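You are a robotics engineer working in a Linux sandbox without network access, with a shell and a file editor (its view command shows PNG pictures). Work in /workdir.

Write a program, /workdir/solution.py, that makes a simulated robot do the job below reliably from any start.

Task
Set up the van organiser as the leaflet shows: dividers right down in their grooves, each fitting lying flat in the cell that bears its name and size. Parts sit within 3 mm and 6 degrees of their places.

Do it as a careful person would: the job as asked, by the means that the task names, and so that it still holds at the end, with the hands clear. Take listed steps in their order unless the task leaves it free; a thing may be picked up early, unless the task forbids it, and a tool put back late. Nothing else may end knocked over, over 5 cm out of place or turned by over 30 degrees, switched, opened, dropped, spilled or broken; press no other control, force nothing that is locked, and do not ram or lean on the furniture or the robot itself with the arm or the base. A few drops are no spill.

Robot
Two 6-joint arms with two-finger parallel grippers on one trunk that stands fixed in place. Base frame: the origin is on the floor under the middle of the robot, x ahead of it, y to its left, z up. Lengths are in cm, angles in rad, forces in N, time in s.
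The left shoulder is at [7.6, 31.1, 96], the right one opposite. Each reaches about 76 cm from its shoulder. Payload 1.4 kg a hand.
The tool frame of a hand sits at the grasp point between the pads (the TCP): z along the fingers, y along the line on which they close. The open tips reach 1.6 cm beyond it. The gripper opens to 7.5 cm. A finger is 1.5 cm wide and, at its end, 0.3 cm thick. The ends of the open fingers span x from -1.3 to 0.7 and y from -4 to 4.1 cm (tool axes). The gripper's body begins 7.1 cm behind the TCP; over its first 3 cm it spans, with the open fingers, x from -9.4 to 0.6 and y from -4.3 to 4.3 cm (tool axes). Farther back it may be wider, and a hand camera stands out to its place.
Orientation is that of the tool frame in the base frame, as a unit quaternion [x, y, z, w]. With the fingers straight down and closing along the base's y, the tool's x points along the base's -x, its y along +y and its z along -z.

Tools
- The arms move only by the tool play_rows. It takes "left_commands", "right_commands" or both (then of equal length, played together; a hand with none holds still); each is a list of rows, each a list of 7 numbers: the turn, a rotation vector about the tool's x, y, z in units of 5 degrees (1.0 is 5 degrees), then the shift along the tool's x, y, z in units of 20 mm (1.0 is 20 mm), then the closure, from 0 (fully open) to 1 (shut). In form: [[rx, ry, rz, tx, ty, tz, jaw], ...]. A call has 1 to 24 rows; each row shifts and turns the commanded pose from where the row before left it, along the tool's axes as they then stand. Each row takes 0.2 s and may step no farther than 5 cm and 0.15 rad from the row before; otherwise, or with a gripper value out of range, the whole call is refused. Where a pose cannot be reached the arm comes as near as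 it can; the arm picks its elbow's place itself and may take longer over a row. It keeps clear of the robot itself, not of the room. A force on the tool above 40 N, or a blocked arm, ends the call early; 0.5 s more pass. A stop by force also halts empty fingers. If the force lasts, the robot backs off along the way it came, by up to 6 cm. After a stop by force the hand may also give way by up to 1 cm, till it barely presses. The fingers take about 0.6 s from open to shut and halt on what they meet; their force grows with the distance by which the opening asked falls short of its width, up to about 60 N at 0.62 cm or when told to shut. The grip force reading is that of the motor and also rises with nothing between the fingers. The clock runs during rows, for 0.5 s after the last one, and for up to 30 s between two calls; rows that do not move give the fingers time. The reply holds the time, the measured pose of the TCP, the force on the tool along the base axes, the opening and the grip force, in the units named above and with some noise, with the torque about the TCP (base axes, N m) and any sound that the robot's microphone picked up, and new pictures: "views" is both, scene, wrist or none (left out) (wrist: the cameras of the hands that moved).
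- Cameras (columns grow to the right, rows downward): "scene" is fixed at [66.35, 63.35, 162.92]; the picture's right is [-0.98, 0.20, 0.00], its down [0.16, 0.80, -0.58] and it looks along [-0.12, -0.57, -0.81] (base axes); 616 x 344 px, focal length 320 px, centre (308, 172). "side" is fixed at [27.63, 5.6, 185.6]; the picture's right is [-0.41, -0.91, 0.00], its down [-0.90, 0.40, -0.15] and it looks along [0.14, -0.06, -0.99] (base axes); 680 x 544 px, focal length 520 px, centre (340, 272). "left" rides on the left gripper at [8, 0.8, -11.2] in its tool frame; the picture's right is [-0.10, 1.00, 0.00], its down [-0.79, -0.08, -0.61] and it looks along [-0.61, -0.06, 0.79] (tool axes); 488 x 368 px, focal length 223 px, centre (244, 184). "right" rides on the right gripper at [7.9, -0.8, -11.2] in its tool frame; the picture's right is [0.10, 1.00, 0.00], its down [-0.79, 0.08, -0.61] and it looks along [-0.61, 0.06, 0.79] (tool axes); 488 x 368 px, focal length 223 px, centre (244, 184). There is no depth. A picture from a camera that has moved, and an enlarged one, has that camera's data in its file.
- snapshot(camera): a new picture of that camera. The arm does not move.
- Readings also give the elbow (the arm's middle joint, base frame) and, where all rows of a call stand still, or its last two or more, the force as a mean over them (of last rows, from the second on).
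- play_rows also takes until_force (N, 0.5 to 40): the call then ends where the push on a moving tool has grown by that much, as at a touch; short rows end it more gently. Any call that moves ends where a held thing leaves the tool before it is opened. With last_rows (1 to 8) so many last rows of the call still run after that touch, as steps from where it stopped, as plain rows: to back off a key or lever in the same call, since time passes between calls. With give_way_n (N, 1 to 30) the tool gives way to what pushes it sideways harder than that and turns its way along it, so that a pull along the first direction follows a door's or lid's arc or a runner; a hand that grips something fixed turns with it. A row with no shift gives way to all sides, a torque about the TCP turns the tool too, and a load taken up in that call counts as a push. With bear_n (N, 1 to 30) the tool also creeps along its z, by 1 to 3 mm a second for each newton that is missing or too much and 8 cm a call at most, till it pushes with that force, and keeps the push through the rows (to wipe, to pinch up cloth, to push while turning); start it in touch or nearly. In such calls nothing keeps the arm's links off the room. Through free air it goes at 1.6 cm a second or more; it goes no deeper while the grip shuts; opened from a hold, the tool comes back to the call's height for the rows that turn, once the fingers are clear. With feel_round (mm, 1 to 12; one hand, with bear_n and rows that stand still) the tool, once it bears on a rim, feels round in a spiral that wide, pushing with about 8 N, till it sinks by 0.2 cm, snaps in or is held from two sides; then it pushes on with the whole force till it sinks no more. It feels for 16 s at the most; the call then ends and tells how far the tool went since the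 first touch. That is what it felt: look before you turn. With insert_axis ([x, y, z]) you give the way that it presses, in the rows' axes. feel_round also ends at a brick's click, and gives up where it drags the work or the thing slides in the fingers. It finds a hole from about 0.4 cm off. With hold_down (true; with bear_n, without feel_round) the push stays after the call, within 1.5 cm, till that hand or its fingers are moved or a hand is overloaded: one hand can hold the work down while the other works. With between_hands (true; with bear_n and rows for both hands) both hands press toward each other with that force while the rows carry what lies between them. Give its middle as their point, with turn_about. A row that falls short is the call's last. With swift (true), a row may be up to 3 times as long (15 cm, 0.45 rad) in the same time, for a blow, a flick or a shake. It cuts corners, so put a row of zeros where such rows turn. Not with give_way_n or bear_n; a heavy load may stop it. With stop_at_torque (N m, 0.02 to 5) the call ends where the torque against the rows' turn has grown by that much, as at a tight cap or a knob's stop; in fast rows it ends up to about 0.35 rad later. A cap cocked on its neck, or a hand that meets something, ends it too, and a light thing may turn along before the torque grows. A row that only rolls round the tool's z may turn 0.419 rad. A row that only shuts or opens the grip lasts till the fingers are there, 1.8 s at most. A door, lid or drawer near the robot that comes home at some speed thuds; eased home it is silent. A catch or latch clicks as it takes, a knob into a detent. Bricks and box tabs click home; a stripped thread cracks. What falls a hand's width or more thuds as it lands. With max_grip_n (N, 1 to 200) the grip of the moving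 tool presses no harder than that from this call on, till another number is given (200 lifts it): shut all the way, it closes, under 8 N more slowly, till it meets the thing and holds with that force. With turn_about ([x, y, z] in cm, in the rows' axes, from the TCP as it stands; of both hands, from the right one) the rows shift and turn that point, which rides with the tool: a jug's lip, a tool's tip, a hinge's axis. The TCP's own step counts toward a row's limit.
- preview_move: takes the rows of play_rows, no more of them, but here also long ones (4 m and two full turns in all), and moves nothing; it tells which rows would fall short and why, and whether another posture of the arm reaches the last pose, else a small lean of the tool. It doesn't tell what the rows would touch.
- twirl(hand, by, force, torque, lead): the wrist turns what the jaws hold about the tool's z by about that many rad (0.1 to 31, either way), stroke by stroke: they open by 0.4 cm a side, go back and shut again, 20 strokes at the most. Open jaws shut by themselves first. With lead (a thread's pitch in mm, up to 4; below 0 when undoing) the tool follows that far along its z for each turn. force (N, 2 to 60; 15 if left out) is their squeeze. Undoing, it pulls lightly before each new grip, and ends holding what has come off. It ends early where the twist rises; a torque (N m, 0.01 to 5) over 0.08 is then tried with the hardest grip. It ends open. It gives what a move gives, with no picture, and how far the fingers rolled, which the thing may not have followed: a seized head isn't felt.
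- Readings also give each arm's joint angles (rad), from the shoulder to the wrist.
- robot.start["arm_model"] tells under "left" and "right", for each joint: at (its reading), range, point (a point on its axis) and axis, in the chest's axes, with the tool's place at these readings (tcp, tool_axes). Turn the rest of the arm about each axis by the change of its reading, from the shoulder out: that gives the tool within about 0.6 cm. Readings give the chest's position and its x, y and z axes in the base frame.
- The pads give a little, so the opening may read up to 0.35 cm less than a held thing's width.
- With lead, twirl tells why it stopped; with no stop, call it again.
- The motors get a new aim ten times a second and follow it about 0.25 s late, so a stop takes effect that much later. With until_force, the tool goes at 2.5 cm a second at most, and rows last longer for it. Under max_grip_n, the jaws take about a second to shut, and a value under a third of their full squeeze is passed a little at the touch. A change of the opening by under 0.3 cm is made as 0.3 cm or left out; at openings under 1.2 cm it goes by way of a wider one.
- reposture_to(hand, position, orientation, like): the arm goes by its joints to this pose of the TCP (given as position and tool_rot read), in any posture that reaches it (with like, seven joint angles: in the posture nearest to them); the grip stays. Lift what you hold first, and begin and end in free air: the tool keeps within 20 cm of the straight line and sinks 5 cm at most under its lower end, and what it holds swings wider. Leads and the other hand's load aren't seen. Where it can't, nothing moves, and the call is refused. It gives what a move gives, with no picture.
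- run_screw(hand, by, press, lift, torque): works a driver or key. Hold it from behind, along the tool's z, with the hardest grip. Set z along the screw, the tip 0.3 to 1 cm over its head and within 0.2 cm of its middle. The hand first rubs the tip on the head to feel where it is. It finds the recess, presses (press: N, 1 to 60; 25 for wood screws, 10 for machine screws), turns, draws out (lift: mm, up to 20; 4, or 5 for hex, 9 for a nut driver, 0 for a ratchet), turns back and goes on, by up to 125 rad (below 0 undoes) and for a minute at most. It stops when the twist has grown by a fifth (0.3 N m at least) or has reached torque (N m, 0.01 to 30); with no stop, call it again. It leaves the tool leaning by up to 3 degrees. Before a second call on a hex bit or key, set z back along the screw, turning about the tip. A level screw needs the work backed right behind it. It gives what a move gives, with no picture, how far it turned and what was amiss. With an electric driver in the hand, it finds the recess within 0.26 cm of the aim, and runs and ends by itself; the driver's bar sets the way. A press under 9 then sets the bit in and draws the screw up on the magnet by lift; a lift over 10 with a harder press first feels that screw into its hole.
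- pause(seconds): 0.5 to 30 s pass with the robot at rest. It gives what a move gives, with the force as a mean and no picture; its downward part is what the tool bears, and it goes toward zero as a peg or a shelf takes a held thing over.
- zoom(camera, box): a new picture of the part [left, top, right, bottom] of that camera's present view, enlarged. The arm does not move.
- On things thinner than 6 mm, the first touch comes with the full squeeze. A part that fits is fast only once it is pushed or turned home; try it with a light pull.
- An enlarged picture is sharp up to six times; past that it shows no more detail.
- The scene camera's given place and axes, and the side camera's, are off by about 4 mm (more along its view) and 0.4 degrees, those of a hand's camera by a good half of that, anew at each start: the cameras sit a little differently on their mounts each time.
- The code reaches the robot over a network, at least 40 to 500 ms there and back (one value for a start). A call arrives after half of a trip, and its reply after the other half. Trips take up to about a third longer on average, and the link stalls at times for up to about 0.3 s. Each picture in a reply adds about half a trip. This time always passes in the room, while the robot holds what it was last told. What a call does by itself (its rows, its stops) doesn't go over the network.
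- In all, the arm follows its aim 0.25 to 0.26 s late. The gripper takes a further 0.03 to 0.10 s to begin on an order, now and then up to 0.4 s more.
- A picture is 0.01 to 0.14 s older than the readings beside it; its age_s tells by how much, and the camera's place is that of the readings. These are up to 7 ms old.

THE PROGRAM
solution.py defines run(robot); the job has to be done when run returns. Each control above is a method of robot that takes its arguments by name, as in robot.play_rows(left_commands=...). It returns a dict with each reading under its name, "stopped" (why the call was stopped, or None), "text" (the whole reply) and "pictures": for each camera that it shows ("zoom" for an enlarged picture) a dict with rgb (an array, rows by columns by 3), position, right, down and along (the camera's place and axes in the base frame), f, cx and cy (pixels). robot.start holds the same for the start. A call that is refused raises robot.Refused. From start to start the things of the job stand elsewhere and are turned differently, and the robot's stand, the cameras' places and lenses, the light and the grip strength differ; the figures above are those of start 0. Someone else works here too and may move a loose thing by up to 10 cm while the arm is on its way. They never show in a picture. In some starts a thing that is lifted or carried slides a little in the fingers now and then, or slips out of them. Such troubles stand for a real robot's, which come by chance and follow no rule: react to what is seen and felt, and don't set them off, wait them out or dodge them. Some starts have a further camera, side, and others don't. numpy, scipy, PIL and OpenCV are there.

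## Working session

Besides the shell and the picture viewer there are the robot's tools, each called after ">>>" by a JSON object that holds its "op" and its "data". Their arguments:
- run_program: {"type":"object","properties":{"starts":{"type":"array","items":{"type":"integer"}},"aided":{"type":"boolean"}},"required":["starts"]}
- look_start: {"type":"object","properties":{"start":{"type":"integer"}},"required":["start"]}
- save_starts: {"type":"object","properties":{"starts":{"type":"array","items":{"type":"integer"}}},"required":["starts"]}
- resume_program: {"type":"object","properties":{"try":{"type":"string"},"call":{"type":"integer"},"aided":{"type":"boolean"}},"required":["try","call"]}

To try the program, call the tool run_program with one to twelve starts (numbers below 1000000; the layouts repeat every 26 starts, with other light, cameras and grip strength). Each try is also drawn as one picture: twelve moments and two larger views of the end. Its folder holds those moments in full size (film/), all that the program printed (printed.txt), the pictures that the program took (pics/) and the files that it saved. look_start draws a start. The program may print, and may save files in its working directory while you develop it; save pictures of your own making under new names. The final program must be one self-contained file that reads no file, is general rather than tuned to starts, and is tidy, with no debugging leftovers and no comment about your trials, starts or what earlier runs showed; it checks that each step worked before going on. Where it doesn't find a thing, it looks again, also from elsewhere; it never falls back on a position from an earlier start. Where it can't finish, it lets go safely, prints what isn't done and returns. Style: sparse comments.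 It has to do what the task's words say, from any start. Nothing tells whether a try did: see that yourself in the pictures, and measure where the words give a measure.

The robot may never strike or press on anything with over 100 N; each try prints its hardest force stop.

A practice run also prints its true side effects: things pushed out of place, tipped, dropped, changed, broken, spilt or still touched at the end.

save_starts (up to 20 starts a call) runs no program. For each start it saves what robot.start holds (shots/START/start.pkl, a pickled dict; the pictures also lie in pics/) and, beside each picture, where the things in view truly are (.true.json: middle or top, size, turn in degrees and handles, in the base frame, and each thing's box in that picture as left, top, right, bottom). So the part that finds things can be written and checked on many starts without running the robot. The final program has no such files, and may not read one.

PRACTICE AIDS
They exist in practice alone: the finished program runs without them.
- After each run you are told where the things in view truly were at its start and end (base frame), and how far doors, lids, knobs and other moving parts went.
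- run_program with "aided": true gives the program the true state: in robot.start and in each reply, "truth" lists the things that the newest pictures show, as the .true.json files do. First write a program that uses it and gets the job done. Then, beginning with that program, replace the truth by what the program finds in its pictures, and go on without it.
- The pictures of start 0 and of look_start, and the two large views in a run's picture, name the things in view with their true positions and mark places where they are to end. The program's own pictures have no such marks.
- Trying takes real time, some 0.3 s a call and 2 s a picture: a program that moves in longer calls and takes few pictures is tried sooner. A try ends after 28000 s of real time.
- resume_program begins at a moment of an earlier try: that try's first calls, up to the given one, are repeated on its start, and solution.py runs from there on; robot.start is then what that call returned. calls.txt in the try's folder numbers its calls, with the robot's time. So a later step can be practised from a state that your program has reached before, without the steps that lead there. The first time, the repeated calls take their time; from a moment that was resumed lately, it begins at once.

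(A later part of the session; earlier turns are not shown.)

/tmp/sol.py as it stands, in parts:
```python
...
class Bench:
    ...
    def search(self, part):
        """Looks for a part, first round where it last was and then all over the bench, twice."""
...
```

View /workdir/view/a.png

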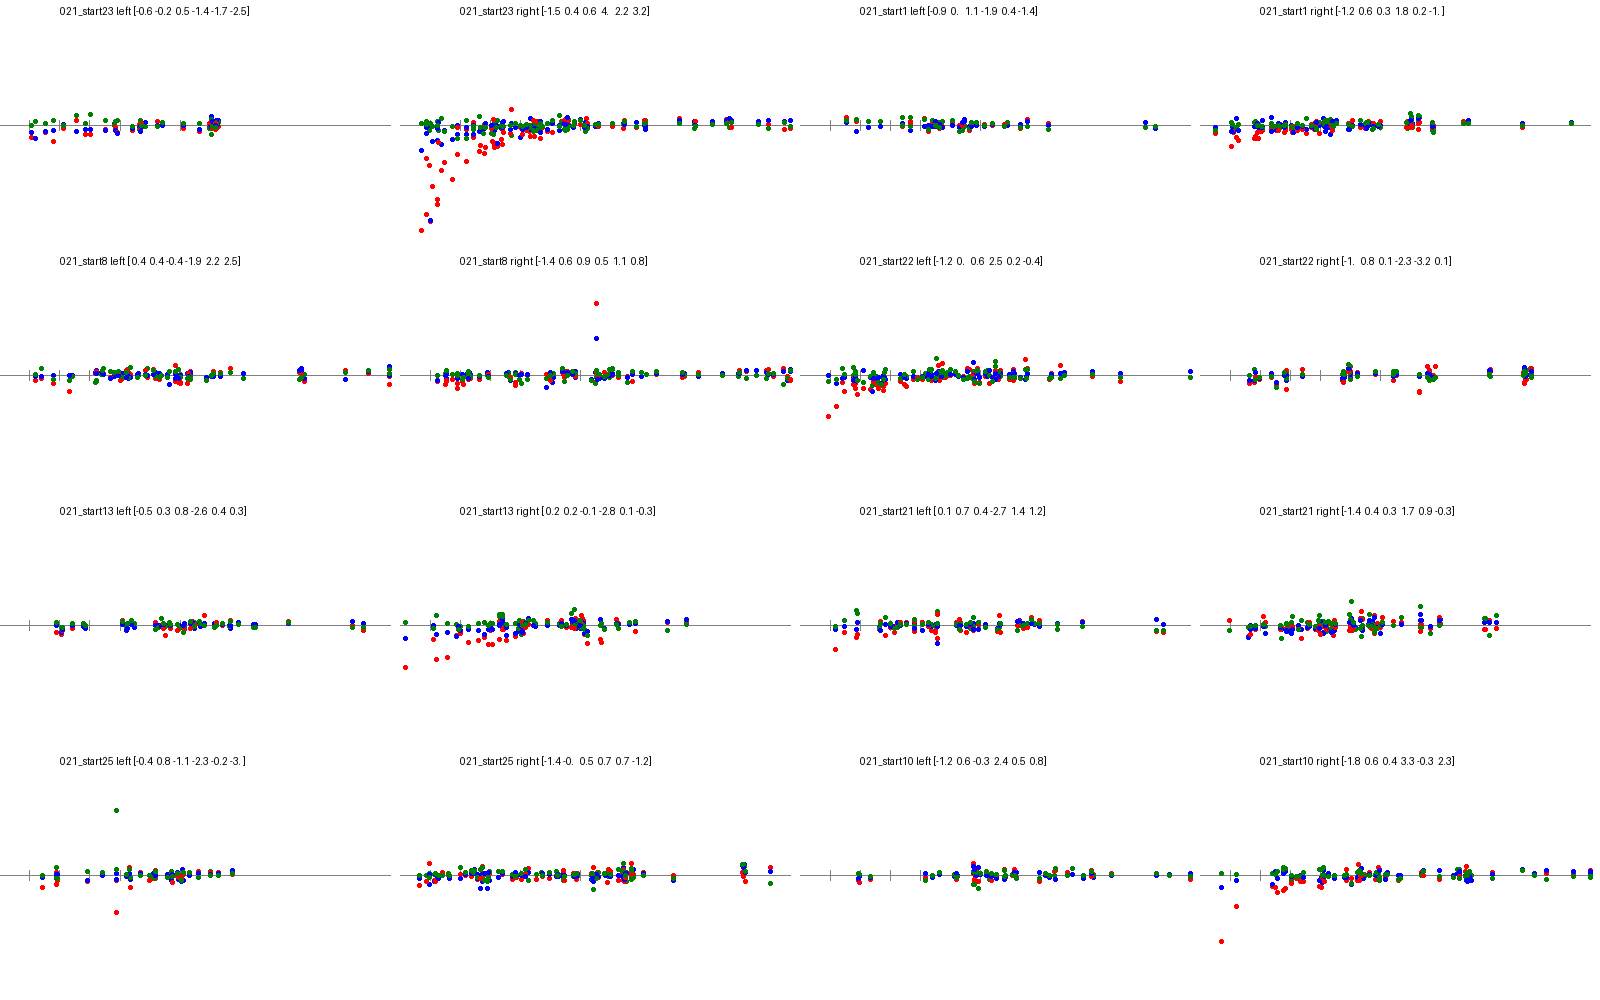

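```bash
cd /workdir/dev; cat > s1.py <<'E'
import sys,re,glob,numpy as np
np.set_printoptions(precision=1,suppress=True,linewidth=200)
num=lambda s:np.array(s.split(),float)
rows=[]
for run in sys.argv[1:]:
  for fn in sorted(glob.glob(f'/workdir/runs/{run}*/log.txt')):
    put=None;down=None
    for n,l in enumerate(open(fn)):
        if l.startswith('PUT'): put=l;down=None
        elif l.startswith('    down'): down=l
        elif ' grip ' in l: grip=l
        elif down and ' inspect ' in l:
            m=re.match(r'PUT (\w+ \d+) (\w+) \S+ from \[(.*?)\] to \[(.*?)\] w (\S+) z \[(.*?)\]',put)
            d=num(re.search(r'd \[(.*?)\]',l)[1]);e=re.search(r'ERR \[(.*?)\].*tilt (\S+) tray \[(.*?)\]',l)
            g=re.search(r'ERR \[(.*?)\] yaw (\S+) tilt (\S+) tray \[(.*?)\]',grip)
            if e: rows.append((m[1],fn.split('/')[3][4:],n,m[2],m[5],num(m[6]),d[[0,1,5]],num(e[1])[:2]-num(e[3]),e[2],(num(g[1])[:2]-num(g[4]),g[2],g[3]) if g else '',down.strip()[5:]))
            down=None
for r in sorted(rows,key=lambda r:r[0]): print(*r[:5],'z',r[5],'d',r[6],'err',r[7],r[8],'grip',*r[9],r[10])
E
python3 s1.py 021 019_start4 018 | cut -c1-210
```

```text
coupling 15 start1 540 left 1.93 z [ 0.3 -0.5 -0.8] d [-0.5  1.1 -0.7] err [-0.1 -0.2] 0/0 grip [-0.1  0.3] 0.3 0/1 [ 0.5 -0.   1.2  0.3  0.4  0.1] [-2.2, -0.6, 3.1]
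coupling 15 start10 394 left 1.93 z [-0.  -0.3 -0.9] d [ 3.3  3.7 -0.5] err [-0.3 -0.6] 0/0 grip [ 3.5 -0.6] 0.3 0/9 [ 0.3  0.5 -0.   0.3  0.1 -0.4] [5.2, -2.4, -2.3]
coupling 15 start10 410 left 1.93 z [ 0.3 -0.  -1. ] d [ 1.6 -0.1 -0.1] err [-0.1  0.1] 0/0 grip [ 1.3 -0.1] -0.4 1/1 [-0.5  0.4 -0.1  0.  -0.1  0.1] [-5.1, 3.2, 0.8]
coupling 15 start21 503 left 1.93 z [ 0.2 -0.2 -0.9] d [ 0.5 -0.8 -1.4] err [-0.4  0.5] 0/22 grip [ 1.  -0.2] 0.8 1/14 [-0.1  0.2  0.9  0.  -0.1  0. ] [0.2, -0.9, 3.5]
coupling 15 start22 524 left 1.93 z [ 0.1 -0.3 -0.9] d [-0.3 -0.8 -0.4] err [0.1 0.2] 0/22 grip [0.1 0.6] -0.4 0/17 [-0.2  0.1  0.1 -0.1  0.1 -0.3] [-9.6, 0.8, 2.2]
coupling 15 start23 468 left 1.93 z [ 0.4  0.2 -0.9] d [-0.8  1.1 -0.5] err [-0.4 -0.2] 0/0 grip [ 0.7 -0.5] -0.4 0/3 [-0.1 -0.1 -1.   0.1 -0.5 -0.5] [-5.3, 4.5, 1.6]
coupling 15 start25 480 left 5.594 z [ 0.5  0.  -0.9] d [ 1.5 -2.4  0.5] err [-0.1  0.1] 0/45 grip [-0.4 -0.8] -0.3 0/14 [ 0.7  1.2  0.3 -0.1  0.1  0.2] [0.8, 0.2, 2.7]
coupling 15 start25 501 left 1.93 z [ 0.2 -0.  -1. ] d [0.7 0.8 0.3] err [-0.1 -0.7] 0/45 grip [-0.4 -0.3] -0.6 0/45 [-0.4  0.   0.8 -0.3  0.1  0.1] [9.4, -4.3, -2.1]
coupling 15 start8 525 left 5.594 z [ 0.7 -0.4 -0.6] d [-0.7  4.2 -0.6] err [0.1 0.6] 0/64 grip [1.1 0.9] -0.2 0/96 [ 0.2 -0.3  0.3 -0.  -0.2 -0.2] [-6.9, 3.5, 2.9]
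coupling 15 start8 541 left 1.93 z [ 0.3  0.  -1. ] d [-1.4 -0.7 -0.6] err [ 0.5 -0.5] 0/68 grip [ 0.8 -0.3] 0.0 0/64 [-0.5  0.2 -0.3  0.   0.2 -0.2] [-10.4, 8.6, 1.7]
coupling 15 start4 477 left 1.93 z [ 0.5  0.3 -0.8] d [-1.5  0.3  0.7] err [ 0.2 -0.1] 0/90 grip [1.1 0.7] 0.4 0/97 [-0.2 -0.1  0.4 -0.  -0.  -0.2] [-5.4, 1.6, 2.1]
coupling 15 start3 552 left 1.93 z [ 0.4 -0.  -0.9] d [-1.3 -0.2 -0.2] err [-0.1 -0.1] 0/0 grip [ 0.1 -0.5] -0.3 0/1 [-0.5 -0.5  0.4 -0.2  0.3  0.1] [0.7, 0.2, 5.1]
coupling 15 start7 512 left 1.93 z [ 0.  -0.1 -1. ] d [-0.1 -0.4 -0.4] err [1.  0.4] 0/0 grip [1.1 0.3] 0.4 0/0 [-0.3 -0.6  0.4  0.1 -0.   0.1] [-9.0, 1.4, 3.4]
coupling 22 start1 449 right 2.596 z [ 0.3 -0.1 -1. ] d [3.  1.9 0. ] err [-0.1  0.1] 0/0 grip [-2.7  0.2] 0.1 0/1 [-0.   0.1  0.8 -0.2 -0.2  0.2] [-12.5, -2.0, 3.0]
coupling 22 start1 465 right 2.596 z [ 0.3  0.1 -0.9] d [-0.   0.4 -0.3] err [-0.4 -0.6] 0/0 grip [0.1 0.1] 0.1 0/0 [ 0.3  0.4 -0.2  0.  -0.5  0.1] [8.9, 2.6, 3.6]
coupling 22 start10 299 right 2.596 z [ 0.  0. -1.] d [-0.5  0.2  0.4] err [ 0.1 -0.2] 0/1 grip [0.9 0.2] -0.2 1/1 [-0.1 -0.3  1.1 -0.1 -0.2  0.3] [0.3, 2.2, 1.8]
coupling 22 start13 359 right 2.596 z [ 0.4  0.1 -0.9] d [-2.6 -0.1  0.5] err [-0.2  0.2] 0/0 grip [ 1.7 -0.5] -0.4 1/0 [-0.   0.3 -0.  -0.2 -0.   0.6] [-11.7, -4.6, 2.5]
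coupling 22 start13 405 right 2.596 z [ 0.4 -0.1 -0.9] d [-0.8 -3.3  0.3] err [ 0.2 -0.3] 0/3 grip [-0.4 -0.6] 0.1 0/14 [-0.1 -0.4  0.3 -0.5 -0.1  0.4] [-10.7, -3.2, 2.1]
coupling 22 start21 365 right 2.596 z [ 0.4 -0.  -0.9] d [4.8 1.2 1.4] err [0.  0.8] 0/0 grip [-3.6  0. ] 0.3 0/0 [ 1.3  1.   1.1  0.  -0.6  0.5] [1.7, 1.3, 2.9]
coupling 22 start21 383 right 2.596 z [ 0.4  0.  -0.9] d [2.1 0.3 0.1] err [ 0.2 -0.1] 0/0 grip [-1.   0.2] 0.4 0/0 [ 0.   0.2  1.2 -0.  -0.2 -0. ] [-13.2, -3.8, 2.6]
coupling 22 start21 399 right 2.596 z [ 0.4  0.  -0.9] d [-0.1 -0.5  0. ] err [-0.1 -0.1] 0/0 grip [-0.4  0.8] -0.5 0/1 [ 0.2 -0.4  0.6  0.1  0.1  0. ] [0.1, -0.8, 2.6]
coupling 22 start22 437 right 2.596 z [ 0.5 -0.1 -0.9] d [ 0.7 -0.4 -0.3] err [0.  0.1] 0/0 grip [0.6 0. ] 0.7 1/1 [ 0.1 -0.   0.4 -0.1  0.2 -0. ] [-7.8, -4.1, 1.9]
coupling 22 start23 334 right 2.596 z [ 0.2 -0.1 -1. ] d [-0.2  1.1  0.1] err [0.3 0.1] 0/0 grip [-1.4 -0.4] -0.1 0/0 [ 0.4  0.5 -0.2  0.1 -0.1  0.3] [2.2, -0.5, 4.3]
coupling 22 start25 340 right 2.596 z [ 0.3 -0.  -1. ] d [ 0.2 -0.8  1.7] err [0.2 0.1] 0/180 grip [ 1.1 -0.3] 0.3 1/172 [-0.3  0.  -0.7  0.1  0.5  0.2] [5.9, 0.5, 2.7]
coupling 22 start8 438 right 2.596 z [ 0.2  0.1 -1. ] d [ 1.4 -0.2 -0.1] err [0.7 0.1] 0/0 grip [3.6 0.5] -0.2 0/1 [ 0.1 -0.1  0.9  0.   0.1  0.3] [-14.3, -0.4, 0.8]
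coupling 22 start4 389 right 2.596 z [ 0.1 -0.4 -0.9] d [ 1.2  0.  -0.1] err [0.  0.2] 0/0 grip [0.9 0.3] 0.4 0/1 [ 0.3 -0.1  0.4  0.2 -0.1  0.2] [-11.4, -3.1, 2.6]
coupling 22 start3 398 right 2.596 z [ 0.2 -0.2 -1. ] d [ 6.  -2.   0.3] err [ 0.2 -0.1] 0/7 grip [ 4.4 -0.4] 0.6 0/3 [ 0.9 -0.2  0.7 -0.4 -0.1  0.3] [10.3, 3.1, -1.7]
coupling 22 start3 412 right 2.596 z [ 0.1  0.  -1. ] d [ 0.1  1.  -0.6] err [ 0.2 -0.1] 0/0 grip [ 0.2 -0.2] 0.2 1/7 [ 0.5 -0.5  0.3  0.2  0.1 -0. ] [-12.7, -3.4, 0.5]
coupling 22 start3 623 right 2.596 z [ 0.2 -0.2 -0.9] d [ 5.2  6.6 -1. ] err [ 0.1 -0.3] 0/60 grip [2.6 0.2] 0.4 1/36 [ 0.2  0.2  0.7  0.4 -0.2 -0.6] [9.3, 3.7, -0.3]
coupling 22 start3 638 right 2.596 z [ 0.2 -0.1 -1. ] d [3.1 0.5 0.6] err [  2.  -14.8] 11/5 grip [3.7 0. ] 0.5 1/75 [-0.2 -0.4  0.8 -0.  -0.3  0.3] [-5.8, -1.4, 3.2]
coupling 22 start3 713 right 2.596 z [ 0.3  0.  -0.9] d [ 0.8 -0.1  8.2] err [-16.1  -1.5] 0/23 grip [1.6 0.5] 0.1 9/9 [-3.  -2.1  4.8 -3.8  7.5 -0. ] [9.8, 2.1, 8.9]
coupling 22 start7 368 right 2.596 z [ 0.4 -0.2 -0.9] d [ 0.6  0.5 -0.6] err [ 0.6 -0.3] 0/0 grip [3.2 0.7] 0.3 1/0 [ 0.3 -0.2  0.7  0.3  0.3 -0. ] [4.3, 2.9, 1.6]
cross 15 start1 484 right 1.93 z [ 0.1 -0.2 -1. ] d [ 0.4 -0.6 -0.2] err [0.2 0.3] 0/0 grip [-0.5  0.3] -0.0 0/1 [ 0.2 -0.1  0.7 -0.2 -0.2  0. ] [2.6, -0.3, 1.9]
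cross 15 start10 343 right 1.93 z [ 0.1  0.  -1. ] d [ 1.6 -0.1 -3.7] err [-0.2  0. ] 0/0 grip [-0.8  0.2] -0.1 0/0 [-1.  -0.8  0.1 -0.2  0.3  0.1] [-0.4, -1.4, 6.1]
cross 15 start13 505 right 1.93 z [ 0.2  0.  -1. ] d [ 0.9 -0.4 -0.1] err [ 0.3 -0.7] 0/0 grip [0.  0.3] 0.7 0/1 [ 0.4  0.5  1.  -0.1  0.   0.1] [1.5, 0.6, 2.9]
cross 15 start21 416 right 1.93 z [ 0.2  0.  -1. ] d [ 0.1  2.4 -0. ] err [0.2 0.6] 0/0 grip [-0.2  0.6] 0.5 0/1 [ 0.   0.6  1.   0.4 -0.4  0.2] [-9.2, -5.8, 0.6]
cross 15 start21 432 right 1.93 z [ 0.2  0.  -1. ] d [-0.2 -0.8 -0.3] err [-0.6  0.4] 0/0 grip [-0.3  0. ] 0.7 1/1 [ 0.1  0.   0.2  0.1 -0.1 -0. ] [0.7, 0.3, 2.7]
cross 15 start22 454 right 1.93 z [ 0.2 -0.1 -1. ] d [-0.1  0.3 -0.2] err [-0.5  0.1] 0/0 grip [-0.6  0. ] -0.1 0/1 [-0.2  0.4  0.7  0.  -0.1  0.1] [2.3, -0.1, 2.3]
cross 15 start23 351 right 1.93 z [ 0.2  0.  -1. ] d [ 0.2 -0.6 -0. ] err [ 0.1 -0.1] 0/0 grip [-0.5  0. ] 0.6 1/0 [ 0.4 -0.5  0.6 -0.5 -0.1  0.2] [-0.3, -1.7, 1.6]
cross 15 start25 357 right 1.93 z [ 0.2  0.  -1. ] d [-0.2  0.3 -0.1] err [0.  0.5] 0/0 grip [-0.4 -0.5] -0.1 1/1 [0.2 0.5 0.3 0.1 0.  0.1] [-1.8, -0.7, 3.8]
cross 15 start8 455 right 1.93 z [-0.1 -0.1 -1. ] d [ 0.4  0.2 -0.5] err [-0.1 -0.1] 0/0 grip [ 0.5 -0. ] -0.0 0/0 [ 0.4  0.2  0.   0.2 -0.1 -0.2] [1.4, -0.3, 3.2]
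cross 15 start4 406 right 1.93 z [ 0.4  0.2 -0.9] d [-0.7 -0.5 -0. ] err [0.7 0. ] 0/0 grip [0.7 0.2] 0.4 1/1 [-0.6 -0.2 -0.   0.  -0.2  0.1] [-3.5, -2.0, 2.6]
cross 15 start3 429 right 1.93 z [ 0.2  0.1 -1. ] d [ 0.4  0.5 -0.2] err [-0.2 -0.5] 1/0 grip [-0.1 -0.2] -0.1 0/1 [ 0.2  0.   0.7 -0.1 -0.2 -0. ] [8.9, 3.5, -3.0]
cross 15 start7 413 right 1.93 z [ 0.3  0.  -0.9] d [ 0.2 -1.5  0.1] err [0.3 0.1] 1/0 grip [-0.5 -0.4] 0.3 0/1 [ 0.1 -0.3  1.  -0.1 -0.1  0. ] [2.3, -0.6, 2.9]
cross 15 start7 748 right 1.93 z [ 0.   0.3 -0.9] d [-0.5  0.2  0.2] err [-0.4 -0.7] 1/0 grip [-2. -1.] 0.8 0/1 [-0.3  0.6  0.5 -0.  -0.   0. ] [2.6, -0.5, -5.1]
cross 22 start1 294 left 2.596 z [ 0.1 -0.6 -0.8] d [-0.6  0.3 -0.4] err [0.  0.3] 0/0 grip [0.1 0.1] 0.2 0/1 [-0.5 -0.1  0.2  0.2  0.  -0.2] [-7.0, 3.4, 1.8]
cross 22 start10 241 right 2.596 z [ 0.1 -0.5 -0.9] d [-0.   0.5  0.7] err [ 0.2 -0.1] 0/0 grip [0.3 0. ] 0.3 0/0 [-0.   0.2  0.6 -0.3  0.3 -0.2] [-9.0, -7.0, 1.2]
cross 22 start13 262 left 2.596 z [ 0.2 -0.6 -0.8] d [-0.1  2.4  4.1] err [-0.4  0.1] 0/0 grip [0.2 0.1] -0.4 1/1 [-0.4 -0.7  0.1 -0.3  1.   0. ] [11.5, -0.5, -2.1]
cross 22 start13 278 left 2.596 z [ 0.5  0.  -0.8] d [ 0.1 -0.2 -0.1] err [-0.8 -0.7] 0/0 grip [-1.5 -0.7] 0.0 0/0 [ 0.2  0.4  0.2 -0.4  0.   0.1] [-7.4, 2.8, 2.7]
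cross 22 start21 260 left 2.596 z [ 0.1 -0.6 -0.8] d [-0.2 -0.2 -0.4] err [0.6 0.7] 0/0 grip [0.5 0.1] -0.0 1/2 [-0.2 -0.4  0.1 -0.3  0.2 -0.4] [16.8, -6.0, -3.6]
cross 22 start22 595 left 2.596 z [ 0.3 -0.1 -0.9] d [0.7 3.6 0.3] err [-0.2  0. ] 0/0 grip [0.7 0. ] 0.2 0/0 [-0.5  2.6  2.3  0.8 -0.1  0.2] [-0.4, -0.6, 1.9]
cross 22 start22 614 left 2.596 z [ 0.5  0.  -0.9] d [-0.9  1.6  0.5] err [-0.5 -0.3] 0/0 grip [-0.5 -0.4] 0.6 0/1 [-0.4  0.7 -0.6  0.3 -0.1  0.2] [-5.0, 0.5, 2.7]
cross 22 start23 261 right 2.596 z [ 0.6  0.2 -0.8] d [-0.5 -1.3  0. ] err [-0.7  0. ] 0/0 grip [-0.8  0. ] -0.0 2/1 [ 0.2 -0.4 -0.7 -0.2  0.1 -0.1] [-6.2, -3.8, 1.3]
cross 22 start25 271 right 2.596 z [ 0.4 -0.3 -0.8] d [ 0.  -1.8 -0.3] err [ 0.  -0.8] 0/0 grip [ 0.3 -0.5] 0.8 1/1 [-0.3 -0.5  0.3 -0.2 -0.3 -0.1] [-14.0, -7.4, 0.5]
cross 22 start8 346 right 2.596 z [ 0.1  0.4 -0.9] d [-0.4 -0.2  0.1] err [ 0.5 -0.3] 0/0 grip [-0.1  1.2] 0.8 0/1 [ 0.2  0.4  0.7 -0.2  0.1  0.2] [-6.5, -1.6, 0.9]
cross 22 start4 290 left 2.596 z [ 0.6 -0.2 -0.8] d [-1.6  1.5 -0.1] err [0.5 0.7] 0/0 grip [0.7 1.4] -0.5 0/0 [ 0.1  0.1  1.  -0.4  0.  -0.1] [-14.0, 3.0, 1.1]
cross 22 start4 306 left 2.596 z [ 0.7 -0.  -0.8] d [ 0.1  1.5 -0. ] err [0.3 0.4] 0/0 grip [1.  0.2] 0.4 0/0 [-0.4  0.5  0.1  0.1  0.1 -0.1] [0.2, 0.0, 3.0]
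cross 22 start3 291 left 2.596 z [ 0.2  0.2 -1. ] d [ 0.3 -0.6 -0.2] err [ 0.1 -0.3] 0/0 grip [ 0.2 -0.2] 0.1 0/1 [ 0.1 -0.9 -0.3  0.2 -0.1  0.1] [-0.6, 1.1, -1.4]
cross 22 start7 246 left 2.596 z [ 0.6 -0.4 -0.7] d [-0.1  1.3  0.2] err [-0.1  0.5] 0/0 grip [-0.3 -0.6] -0.8 0/1 [-0.4 -0.3  0.3 -0.1 -0.1  0.1] [13.2, -0.5, 3.8]
elbow 15 start1 523 right 1.93 z [ 0.6 -0.1 -0.8] d [-0.1 -0.9  1.3] err [-0.2  0.5] 0/0 grip [-0.2  0.8] 0.1 1/1 [-0.2 -0.2  0.7  0.1 -0.5  0.9] [-3.4, -2.2, 2.7]
elbow 15 start10 377 right 1.93 z [-0.  -0.1 -1. ] d [0.6 1.1 0.9] err [-0.5 -0.5] 0/0 grip [ 0.1 -0.6] 0.0 1/4 [ 0.1  0.5  0.3 -0.2 -0.4  0.2] [7.4, 9.0, -1.6]
elbow 15 start21 481 left 1.93 z [ 0.   0.2 -1. ] d [ 1.4 -0.3 -0.8] err [0. 0.] 0/0 grip [-0.7  0.1] -0.5 0/1 [ 0.3 -0.4  0.5  0.1 -0.2  0.3] [-11.5, 4.5, 0.4]
elbow 15 start22 507 right 1.93 z [ 0.6 -0.1 -0.8] d [-0.   0.3 -0.7] err [-0.2  0.5] 0/0 grip [-0.6  0. ] 1.0 2/1 [ 0.1 -0.3  0.4  0.4 -0.1  0.2] [-14.1, -13.8, 2.2]
elbow 15 start23 431 right 1.93 z [ 0.1  0.1 -1. ] d [-1.6  0.7 -5. ] err [0.3 0.3] 0/0 grip [0. 0.] 0.0 1/1 [ 0.4  0.2  0.5  0.1 -0.4 -0.1] [-3.4, -2.4, 3.1]
elbow 15 start23 449 right 1.93 z [ 0.2 -0.  -1. ] d [ 1.4 -1.4 -1. ] err [ 0.1 -1. ] 1/0 grip [-0.5 -0.2] -0.2 1/1 [ 0.7 -0.5 -0.3  0.7 -0.3  0.1] [1.3, 0.9, 3.0]
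elbow 15 start25 447 right 1.93 z [-0.1  0.1 -1. ] d [-0.4  0.6 -8. ] err [-0.3  0.6] 0/180 grip [0.2 0.4] -89.4 0/177 [ 0.3 -0.2 -0.1  0.3 -0.1 -0.1] [-8.4, -8.1, 1.6]
elbow 15 start25 463 left 1.93 z [ 0.6 -0.1 -0.8] d [ 1.4 -1.4  0.1] err [-0.6  0.3] 0/180 grip [-1.2  0.3] -90.4 1/180 [ 0.7  0.  -0.  -0.3  0.  -0.2] [-7.2, 5.8, 3.1]
elbow 15 start8 508 right 1.93 z [ 0.1  0.  -1. ] d [-0.5  0.1  1.2] err [0.3 0.5] 0/0 grip [0.5 0.2] -0.3 1/1 [-0.1  0.1 -0.3 -0.   0.1  1. ] [-1.9, -1.8, 3.4]
elbow 15 start4 460 left 1.93 z [ 0.1  0.2 -1. ] d [-0.3 -1.1  0. ] err [-0.2  0.6] 0/0 grip [-0.3  0.9] 0.2 1/1 [-0.1 -0.1  1.   0.1 -0.4 -0.3] [-7.5, 3.9, 0.8]
elbow 15 start3 521 right 1.93 z [ 0.2  0.5 -0.8] d [-1.5 -2.   1.1] err [-0.1  0. ] 1/0 grip [ 1.3 -0.3] -0.3 2/2 [-1.3 -1.4 -2.2  0.6 -2.4  0.7] [-6.6, -9.2, -0.1]
elbow 15 start3 535 left 1.93 z [ 0.  -0.3 -0.9] d [-1.3 -0.2  0.2] err [-0.2 -0.4] 0/0 grip [-0.1  0. ] 0.3 0/1 [-0.3 -0.1  0.8  0.2  0.1 -0.1] [-0.6, 0.2, 4.2]
elbow 15 start7 461 right 1.93 z [ 0.7 -0.2 -0.7] d [-1.6 -0.6  0.2] err [0.7 0.2] 1/0 grip [ 1.8 -0.3] -0.2 0/0 [ 0.6  0.5  0.4  0.1 -0.1 -0.2] [-3.0, -3.4, 1.5]
elbow 22 start1 432 right 2.596 z [ 0.6  0.1 -0.8] d [ 0.8 -0.9  0.9] err [-0.5  0.3] 0/0 grip [0.6 2.3] -0.8 1/4 [ 0.7  0.8 -0.6  0.1 -0.  -0.1] [-15.3, -2.2, 2.0]
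elbow 22 start10 282 left 2.596 z [ 0.6  0.3 -0.8] d [ 0.6 -1.4 -0.2] err [ 0.  -0.6] 0/0 grip [0.8 0. ] -0.3 1/1 [ 1.2 -1.6 -0.6 -0.3 -0.9 -0.2] [5.4, -5.6, 2.3]
elbow 22 start13 326 left 2.596 z [ 0.5 -0.2 -0.9] d [ 4.1 -0.7 -0.7] err [-0.6 -0.4] 0/0 grip [-0.5 -2.2] 0.6 0/2 [ 0.   0.2 -0.6  0.2 -0.3  0. ] [-3.8, 2.9, 5.4]
elbow 22 start13 340 right 2.596 z [-0.   0.6 -0.8] d [-0.1  0.3  0.3] err [-0.1 -0.4] 0/0 grip [-0.9 -0.4] -0.4 0/1 [ 0.5  0.2  0.1  0.3  0.2 -0.3] [-17.3, -8.8, 3.0]
elbow 22 start21 348 right 2.596 z [-0.1  0.6 -0.8] d [-0.7  0.5  0.4] err [-0.4  0. ] 0/0 grip [-0.1  0.3] -0.2 1/1 [-0.2 -0.  -0.3 -0.1 -0.   0. ] [2.7, 1.3, 2.1]
elbow 22 start22 420 left 2.596 z [ 0.6 -0.2 -0.8] d [-1.4  0.6  0.6] err [-0.2  0.3] 0/0 grip [-0.7  0.1] -0.3 0/0 [ 0.4 -0.3 -0.1  0.  -0.1  0.3] [4.8, -2.3, 2.9]
elbow 22 start23 316 right 2.596 z [-0.   0.3 -0.9] d [ 0.2  1.3 -0.2] err [0.3 0.7] 0/0 grip [0.4 0.1] -0.5 1/1 [-0.1  0.1  0.8 -0.4 -0.2  0.1] [-8.4, -1.5, 1.9]
elbow 22 start25 323 right 2.596 z [ 0.2 -0.4 -0.9] d [-0.5 -2.   0.8] err [-0.4  0.5] 0/0 grip [0.  1.2] -0.6 0/2 [-0.1 -0.2 -0.3 -0.3 -0.2  0.4] [4.1, -0.2, 2.9]
elbow 22 start8 419 right 2.596 z [-0.1  0.2 -1. ] d [-0.6  0.8 -0.9] err [0.5 0.5] 0/0 grip [ 0.2 -0.3] -0.1 1/1 [-0.4  0.4  0.4  0.1 -0.1 -0.7] [-1.4, 0.4, 2.3]
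elbow 22 start4 372 right 2.596 z [-0.   0.5 -0.8] d [-0.3 -1.8 -0.7] err [0.4 0.3] 0/0 grip [0.8 0.6] 0.2 1/0 [-0.5 -0.2 -0.3 -0.6 -0.5 -0.4] [-0.1, 0.3, 3.0]
elbow 22 start3 353 right 2.596 z [ 0.1 -0.3 -0.9] d [ 0.2 -6.4 -0.5] err [ 0.4 -0.6] 1/0 grip [0.2 2.4] -0.8 1/3 [-0.2 -0.3  0.9 -0.4  0.4 -0.7] [-6.8, -3.0, 2.0]
elbow 22 start3 367 right 2.596 z [ 0.   0.3 -0.9] d [ 1.5 -0.4  1.7] err [ 0.1 -0.1] 0/0 grip [0.2 1.8] -0.8 1/4 [ 0.5  0.5 -0.  -0.3 -0.4  0. ] [2.2, 1.6, -4.2]
elbow 22 start3 381 right 2.596 z [ 0.   0.5 -0.9] d [ 1.  -1.6 -0.1] err [ 0.3 -0.8] 0/0 grip [0.8 0.5] -0.3 0/2 [ 0.6 -0.4  0.4 -0.2  0.1 -0.1] [-5.4, -1.9, 2.5]
elbow 22 start3 606 right 2.596 z [ 0.   0.3 -0.9] d [-1.  -2.   1.8] err [-0.7 -0.4] 0/0 grip [0.2 1.9] -2.0 4/4 [-1.4 -0.6 -1.8  0.1  0.   0.4] [4.0, 0.3, 5.9]
elbow 22 start7 308 right 2.596 z [-0.1  0.6 -0.8] d [ 1.9  0.4 -0.2] err [0.7 0.5] 0/0 grip [0.8 0.2] -0.5 1/1 [ 1.5  0.3 -0.5  0.2 -1.4 -0.1] [4.0, -0.3, 0.5]
elbow 22 start7 322 right 2.596 z [ 0.6  0.1 -0.8] d [ 4.4  1.4 -3.2] err [ 0.3 -0.2] 0/0 grip [-2.2  0.1] 0.1 1/2 [ 0.1 -0.5  1.5  0.1 -0.2 -0.1] [-2.2, -0.4, 2.8]
elbow 22 start7 336 right 2.596 z [ 0.6  0.1 -0.8] d [ 0.9 -2.3 -1.4] err [0.3 0.5] 0/0 grip [1.1 0.1] -0.5 0/1 [-0.3 -0.2  1.2  0.1 -0.2 -0. ] [7.8, 2.8, 0.9]
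elbow 22 start7 350 right 2.596 z [ 0.6  0.  -0.8] d [-0.9  0.5  0.3] err [0.9 0.7] 0/0 grip [2. 0.] -0.6 1/2 [ 0.3 -0.   0.2  0.3 -0.1 -0.3] [2.8, 2.1, 1.7]
tee 15 start1 501 right 1.93 z [ 0.6  0.1 -0.8] d [ 0.9  0.  -0.5] err [-0.6  0. ] 0/0 grip [-1.7 -0.1] 0.1 0/0 [-0.5 -0.2  0.4  0.1  0.1  0.2] [-9.0, -4.5, 4.2]
tee 15 start10 360 right 1.93 z [ 0.2 -0.1 -1. ] d [ 0.5  0.6 -0.1] err [ 0.1 -0.4] 0/0 grip [-0.4 -0.2] -0.1 1/1 [ 0.4  0.3  0.3  0.2 -0.7  0.1] [-2.7, -2.3, 1.8]
tee 15 start13 535 right 1.93 z [ 0.7  0.1 -0.7] d [-0.   0.2 -0.3] err [-0.4 -0.4] 0/0 grip [-0.4  0. ] -0.6 0/0 [ 0.   0.6  1.   0.5 -0.1 -0.5] [-0.8, 0.1, 2.5]
tee 15 start21 449 right 1.93 z [ 0.6  0.1 -0.8] d [-0.   0.5  0.1] err [-0.4  0.1] 0/0 grip [-0.5 -0.1] 0.1 1/1 [-0.2 -0.1 -0.2  0.1 -0.3  0.2] [1.0, 0.8, 2.8]
tee 15 start22 488 left 1.93 z [ 0.1 -0.2 -1. ] d [ 0.5 -2.  -0.8] err [-0.2  0.4] 0/0 grip [-1.2  0.3] -0.7 1/1 [ 0.4 -0.4  0.1 -0.5 -0.3 -0.5] [3.0, -3.0, 2.6]
tee 15 start23 384 right 1.93 z [ 0.  -0.1 -1. ] d [-0.2 -1.1 -0.5] err [0.3 0.7] 0/0 grip [-0.5  0. ] 0.2 1/1 [-0.3 -0.2 -0.1  0.4 -0.  -0. ] [2.3, 0.1, 3.4]
tee 15 start25 388 right 1.93 z [ 0.   0.2 -1. ] d [ 0.2  0.7 -0. ] err [-0.2  0.4] 0/0 grip [-0.4 -0.1] 0.5 1/1 [ 0.1  0.2  0.8  0.2 -0.3  0.1] [-10.5, -4.0, 2.0]
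tee 15 start8 472 right 1.93 z [ 0.6  0.1 -0.8] d [-0.1  0.7 -0.1] err [ 0.3 -0.3] 0/0 grip [ 1.  -0.3] -0.2 1/1 [ 0.2 -0.2  0.8 -0.3  0.4  0.1] [0.9, -0.1, 4.4]
tee 15 start4 423 right 1.93 z [ 0.6  0.1 -0.8] d [ 0.  -0.6  0.1] err [0.6 0.2] 0/0 grip [0.  0.9] -0.6 1/0 [-0.4  0.   0.7 -0.1  0.4 -0.1] [0.7, 0.3, 4.1]
tee 15 start3 476 right 1.93 z [ 0.6  0.3 -0.7] d [ 2.3 -0.2  0.2] err [-0.2 -0.3] 1/0 grip [-1.  -0.9] -0.4 1/2 [-0.2  0.3  0.1  0.1 -0.1 -0.2] [2.0, 2.1, -3.5]
tee 15 start3 490 right 1.93 z [ 0.2 -0.  -1. ] d [-0.   0.1 -0.2] err [-0.5 -0.3] 1/0 grip [-0.4 -0.5] 0.1 1/1 [-0.2 -0.5  1.  -0.1 -0.  -0.2] [-9.5, -8.2, 1.0]
tee 15 start7 444 left 1.93 z [ 0.2 -0.  -1. ] d [ 1.1 -0.5 -0.2] err [0.6 0.3] 1/0 grip [ 1.  -0.2] 0.3 2/2 [ 0.1 -0.3  1.5 -0.4  0.3 -0.2] [-3.8, 3.1, 1.0]
tee 22 start1 311 right 2.596 z [ 0.4 -0.2 -0.9] d [ 4.5  0.3 -2.6] err [-0.1 -0.3] 0/0 grip [-1.3  0.1] -0.2 0/0 [ 0.2  0.1 -0.4  0.4  0.1 -0.3] [-17.2, -11.6, 3.1]
tee 22 start1 327 right 2.596 z [ 0.6 -0.  -0.8] d [ 2.3 -1.2  0.8] err [-0.2 -0.1] 0/0 grip [-0.9  0.4] -0.9 0/1 [ 0.4 -0.3  0.6  0.3 -0.1  0. ] [-1.2, -0.6, 3.3]
tee 22 start1 343 right 2.596 z [ 0.6  0.  -0.8] d [-0.8 -0.2  0.3] err [-0.3 -0.1] 0/0 grip [ 0.9 -0.4] 0.1 0/0 [ 0.   0.   1.   0.5  0.1 -0.1] [1.2, 1.7, 2.5]
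tee 22 start10 258 right 2.596 z [-0.  -0.3 -1. ] d [-0.1  0.8 -0.3] err [-0.7 -0.4] 0/0 grip [-0.5  0. ] -0.1 1/1 [ 0.2  0.3 -0.5 -0.2 -0.1 -0.1] [-3.2, -1.5, 0.8]
tee 22 start13 309 left 2.596 z [ 0.3 -0.6 -0.8] d [0.3 0.  0.3] err [-0.3 -0.6] 0/0 grip [-0.3 -0.7] 0.3 1/1 [ 0.1 -0.  -0.1 -0.1 -0.3  0.6] [4.1, -2.1, 2.7]
tee 22 start21 296 left 2.596 z [ 0.6 -0.2 -0.8] d [-1.9  1.   1.6] err [-0.5 -0.2] 0/0 grip [0.7 0.7] -0.6 1/1 [-0.5  0.4  0.6 -0.   0.1  0.1] [11.4, -7.3, -2.6]
tee 22 start21 312 left 2.596 z [ 0.6 -0.  -0.8] d [-0.6  0.9 -0.3] err [-0.2  0.3] 0/0 grip [0.8 0.1] 0.3 0/0 [-0.1  0.1  1.1  0.8 -0.3 -0.6] [-4.3, 1.7, 3.3]
tee 22 start22 354 right 2.596 z [ 0.8  0.1 -0.6] d [ 0.2 -1.4  2.3] err [0.1 0.5] 0/0 grip [-0.4  1.3] -0.4 3/3 [ 0.5  0.4  0.8  0.2 -0.3 -0. ] [-0.6, 0.2, 2.9]
tee 22 start22 369 left 2.596 z [ 0.5  0.1 -0.8] d [ 2.2 -0.8 -0.4] err [-0.2  0.7] 0/0 grip [0.1 1.1] 0.2 0/0 [ 2.1 -0.7  0.9 -0.2 -0.5 -0.1] [6.4, -3.1, 2.4]
tee 22 start22 385 left 2.596 z [ 0.5 -0.  -0.8] d [-1.2  0.3 -0.2] err [-0.6 -0.1] 0/0 grip [-0.8  0.9] 0.6 0/0 [ 0.2  0.2  0.7  0.1  0.  -0. ] [-8.9, 3.9, 1.9]
tee 22 start23 279 right 2.596 z [ 0.5  0.3 -0.8] d [-0.2  0.6 -0.2] err [ 0.2 -0.2] 0/0 grip [0.3 0.3] 0.3 1/0 [ 0.4  0.1  0.6  0.  -0.1 -0.1] [0.9, 0.8, 2.3]
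tee 22 start25 290 right 2.596 z [ 0.6 -0.3 -0.7] d [-0.3  0.6  0.9] err [0.1 0. ] 0/0 grip [ 0.  -0.6] 0.4 1/1 [-0.4  0.1  0.6  0.  -0.6  0.7] [-12.1, -3.4, 1.4]
tee 22 start8 363 right 2.596 z [ 0.3 -0.2 -0.9] d [-0.2  0.6 -0.1] err [ 0.4 -0.6] 0/0 grip [0.4 0.2] -0.1 0/0 [ 0.5  0.3  0.2  0.1 -0.2 -0.1] [1.3, -0.8, 1.9]
tee 22 start4 337 right 2.596 z [ 0.1 -0.6 -0.8] d [-0.6  0.1  0.2] err [-0.2  0.4] 0/0 grip [1.  0.8] 0.2 1/1 [-0.  -0.1  0.4 -0.4 -0.4  0. ] [-4.2, -4.2, 1.5]
tee 22 start3 308 right 2.596 z [-0.1 -0.2 -1. ] d [-0.9  0.7  0.4] err [-0.4  0.1] 1/0 grip [0.2 0.2] -0.2 0/1 [-0.5 -0.2  1.   0.  -0.   0.2] [-0.1, 0.8, 4.2]
tee 22 start3 322 left 2.596 z [ 0.4 -0.2 -0.9] d [0.3 0.4 0.7] err [-0.2 -0.6] 1/0 grip [ 0. -1.] -0.5 1/0 [-0.  -0.3  1.3  0.4 -0.6  0. ] [0.9, -1.5, 2.5]
tee 22 start7 277 left 2.596 z [ 0.5 -0.3 -0.8] d [-1.3  0.   0.3] err [-0.9  0.3] 0/0 grip [-0.4  0.8] -0.0 0/0 [-0.  -0.   1.5  0.3  0.1 -0.1] [-3.1, 0.9, 1.3]
```

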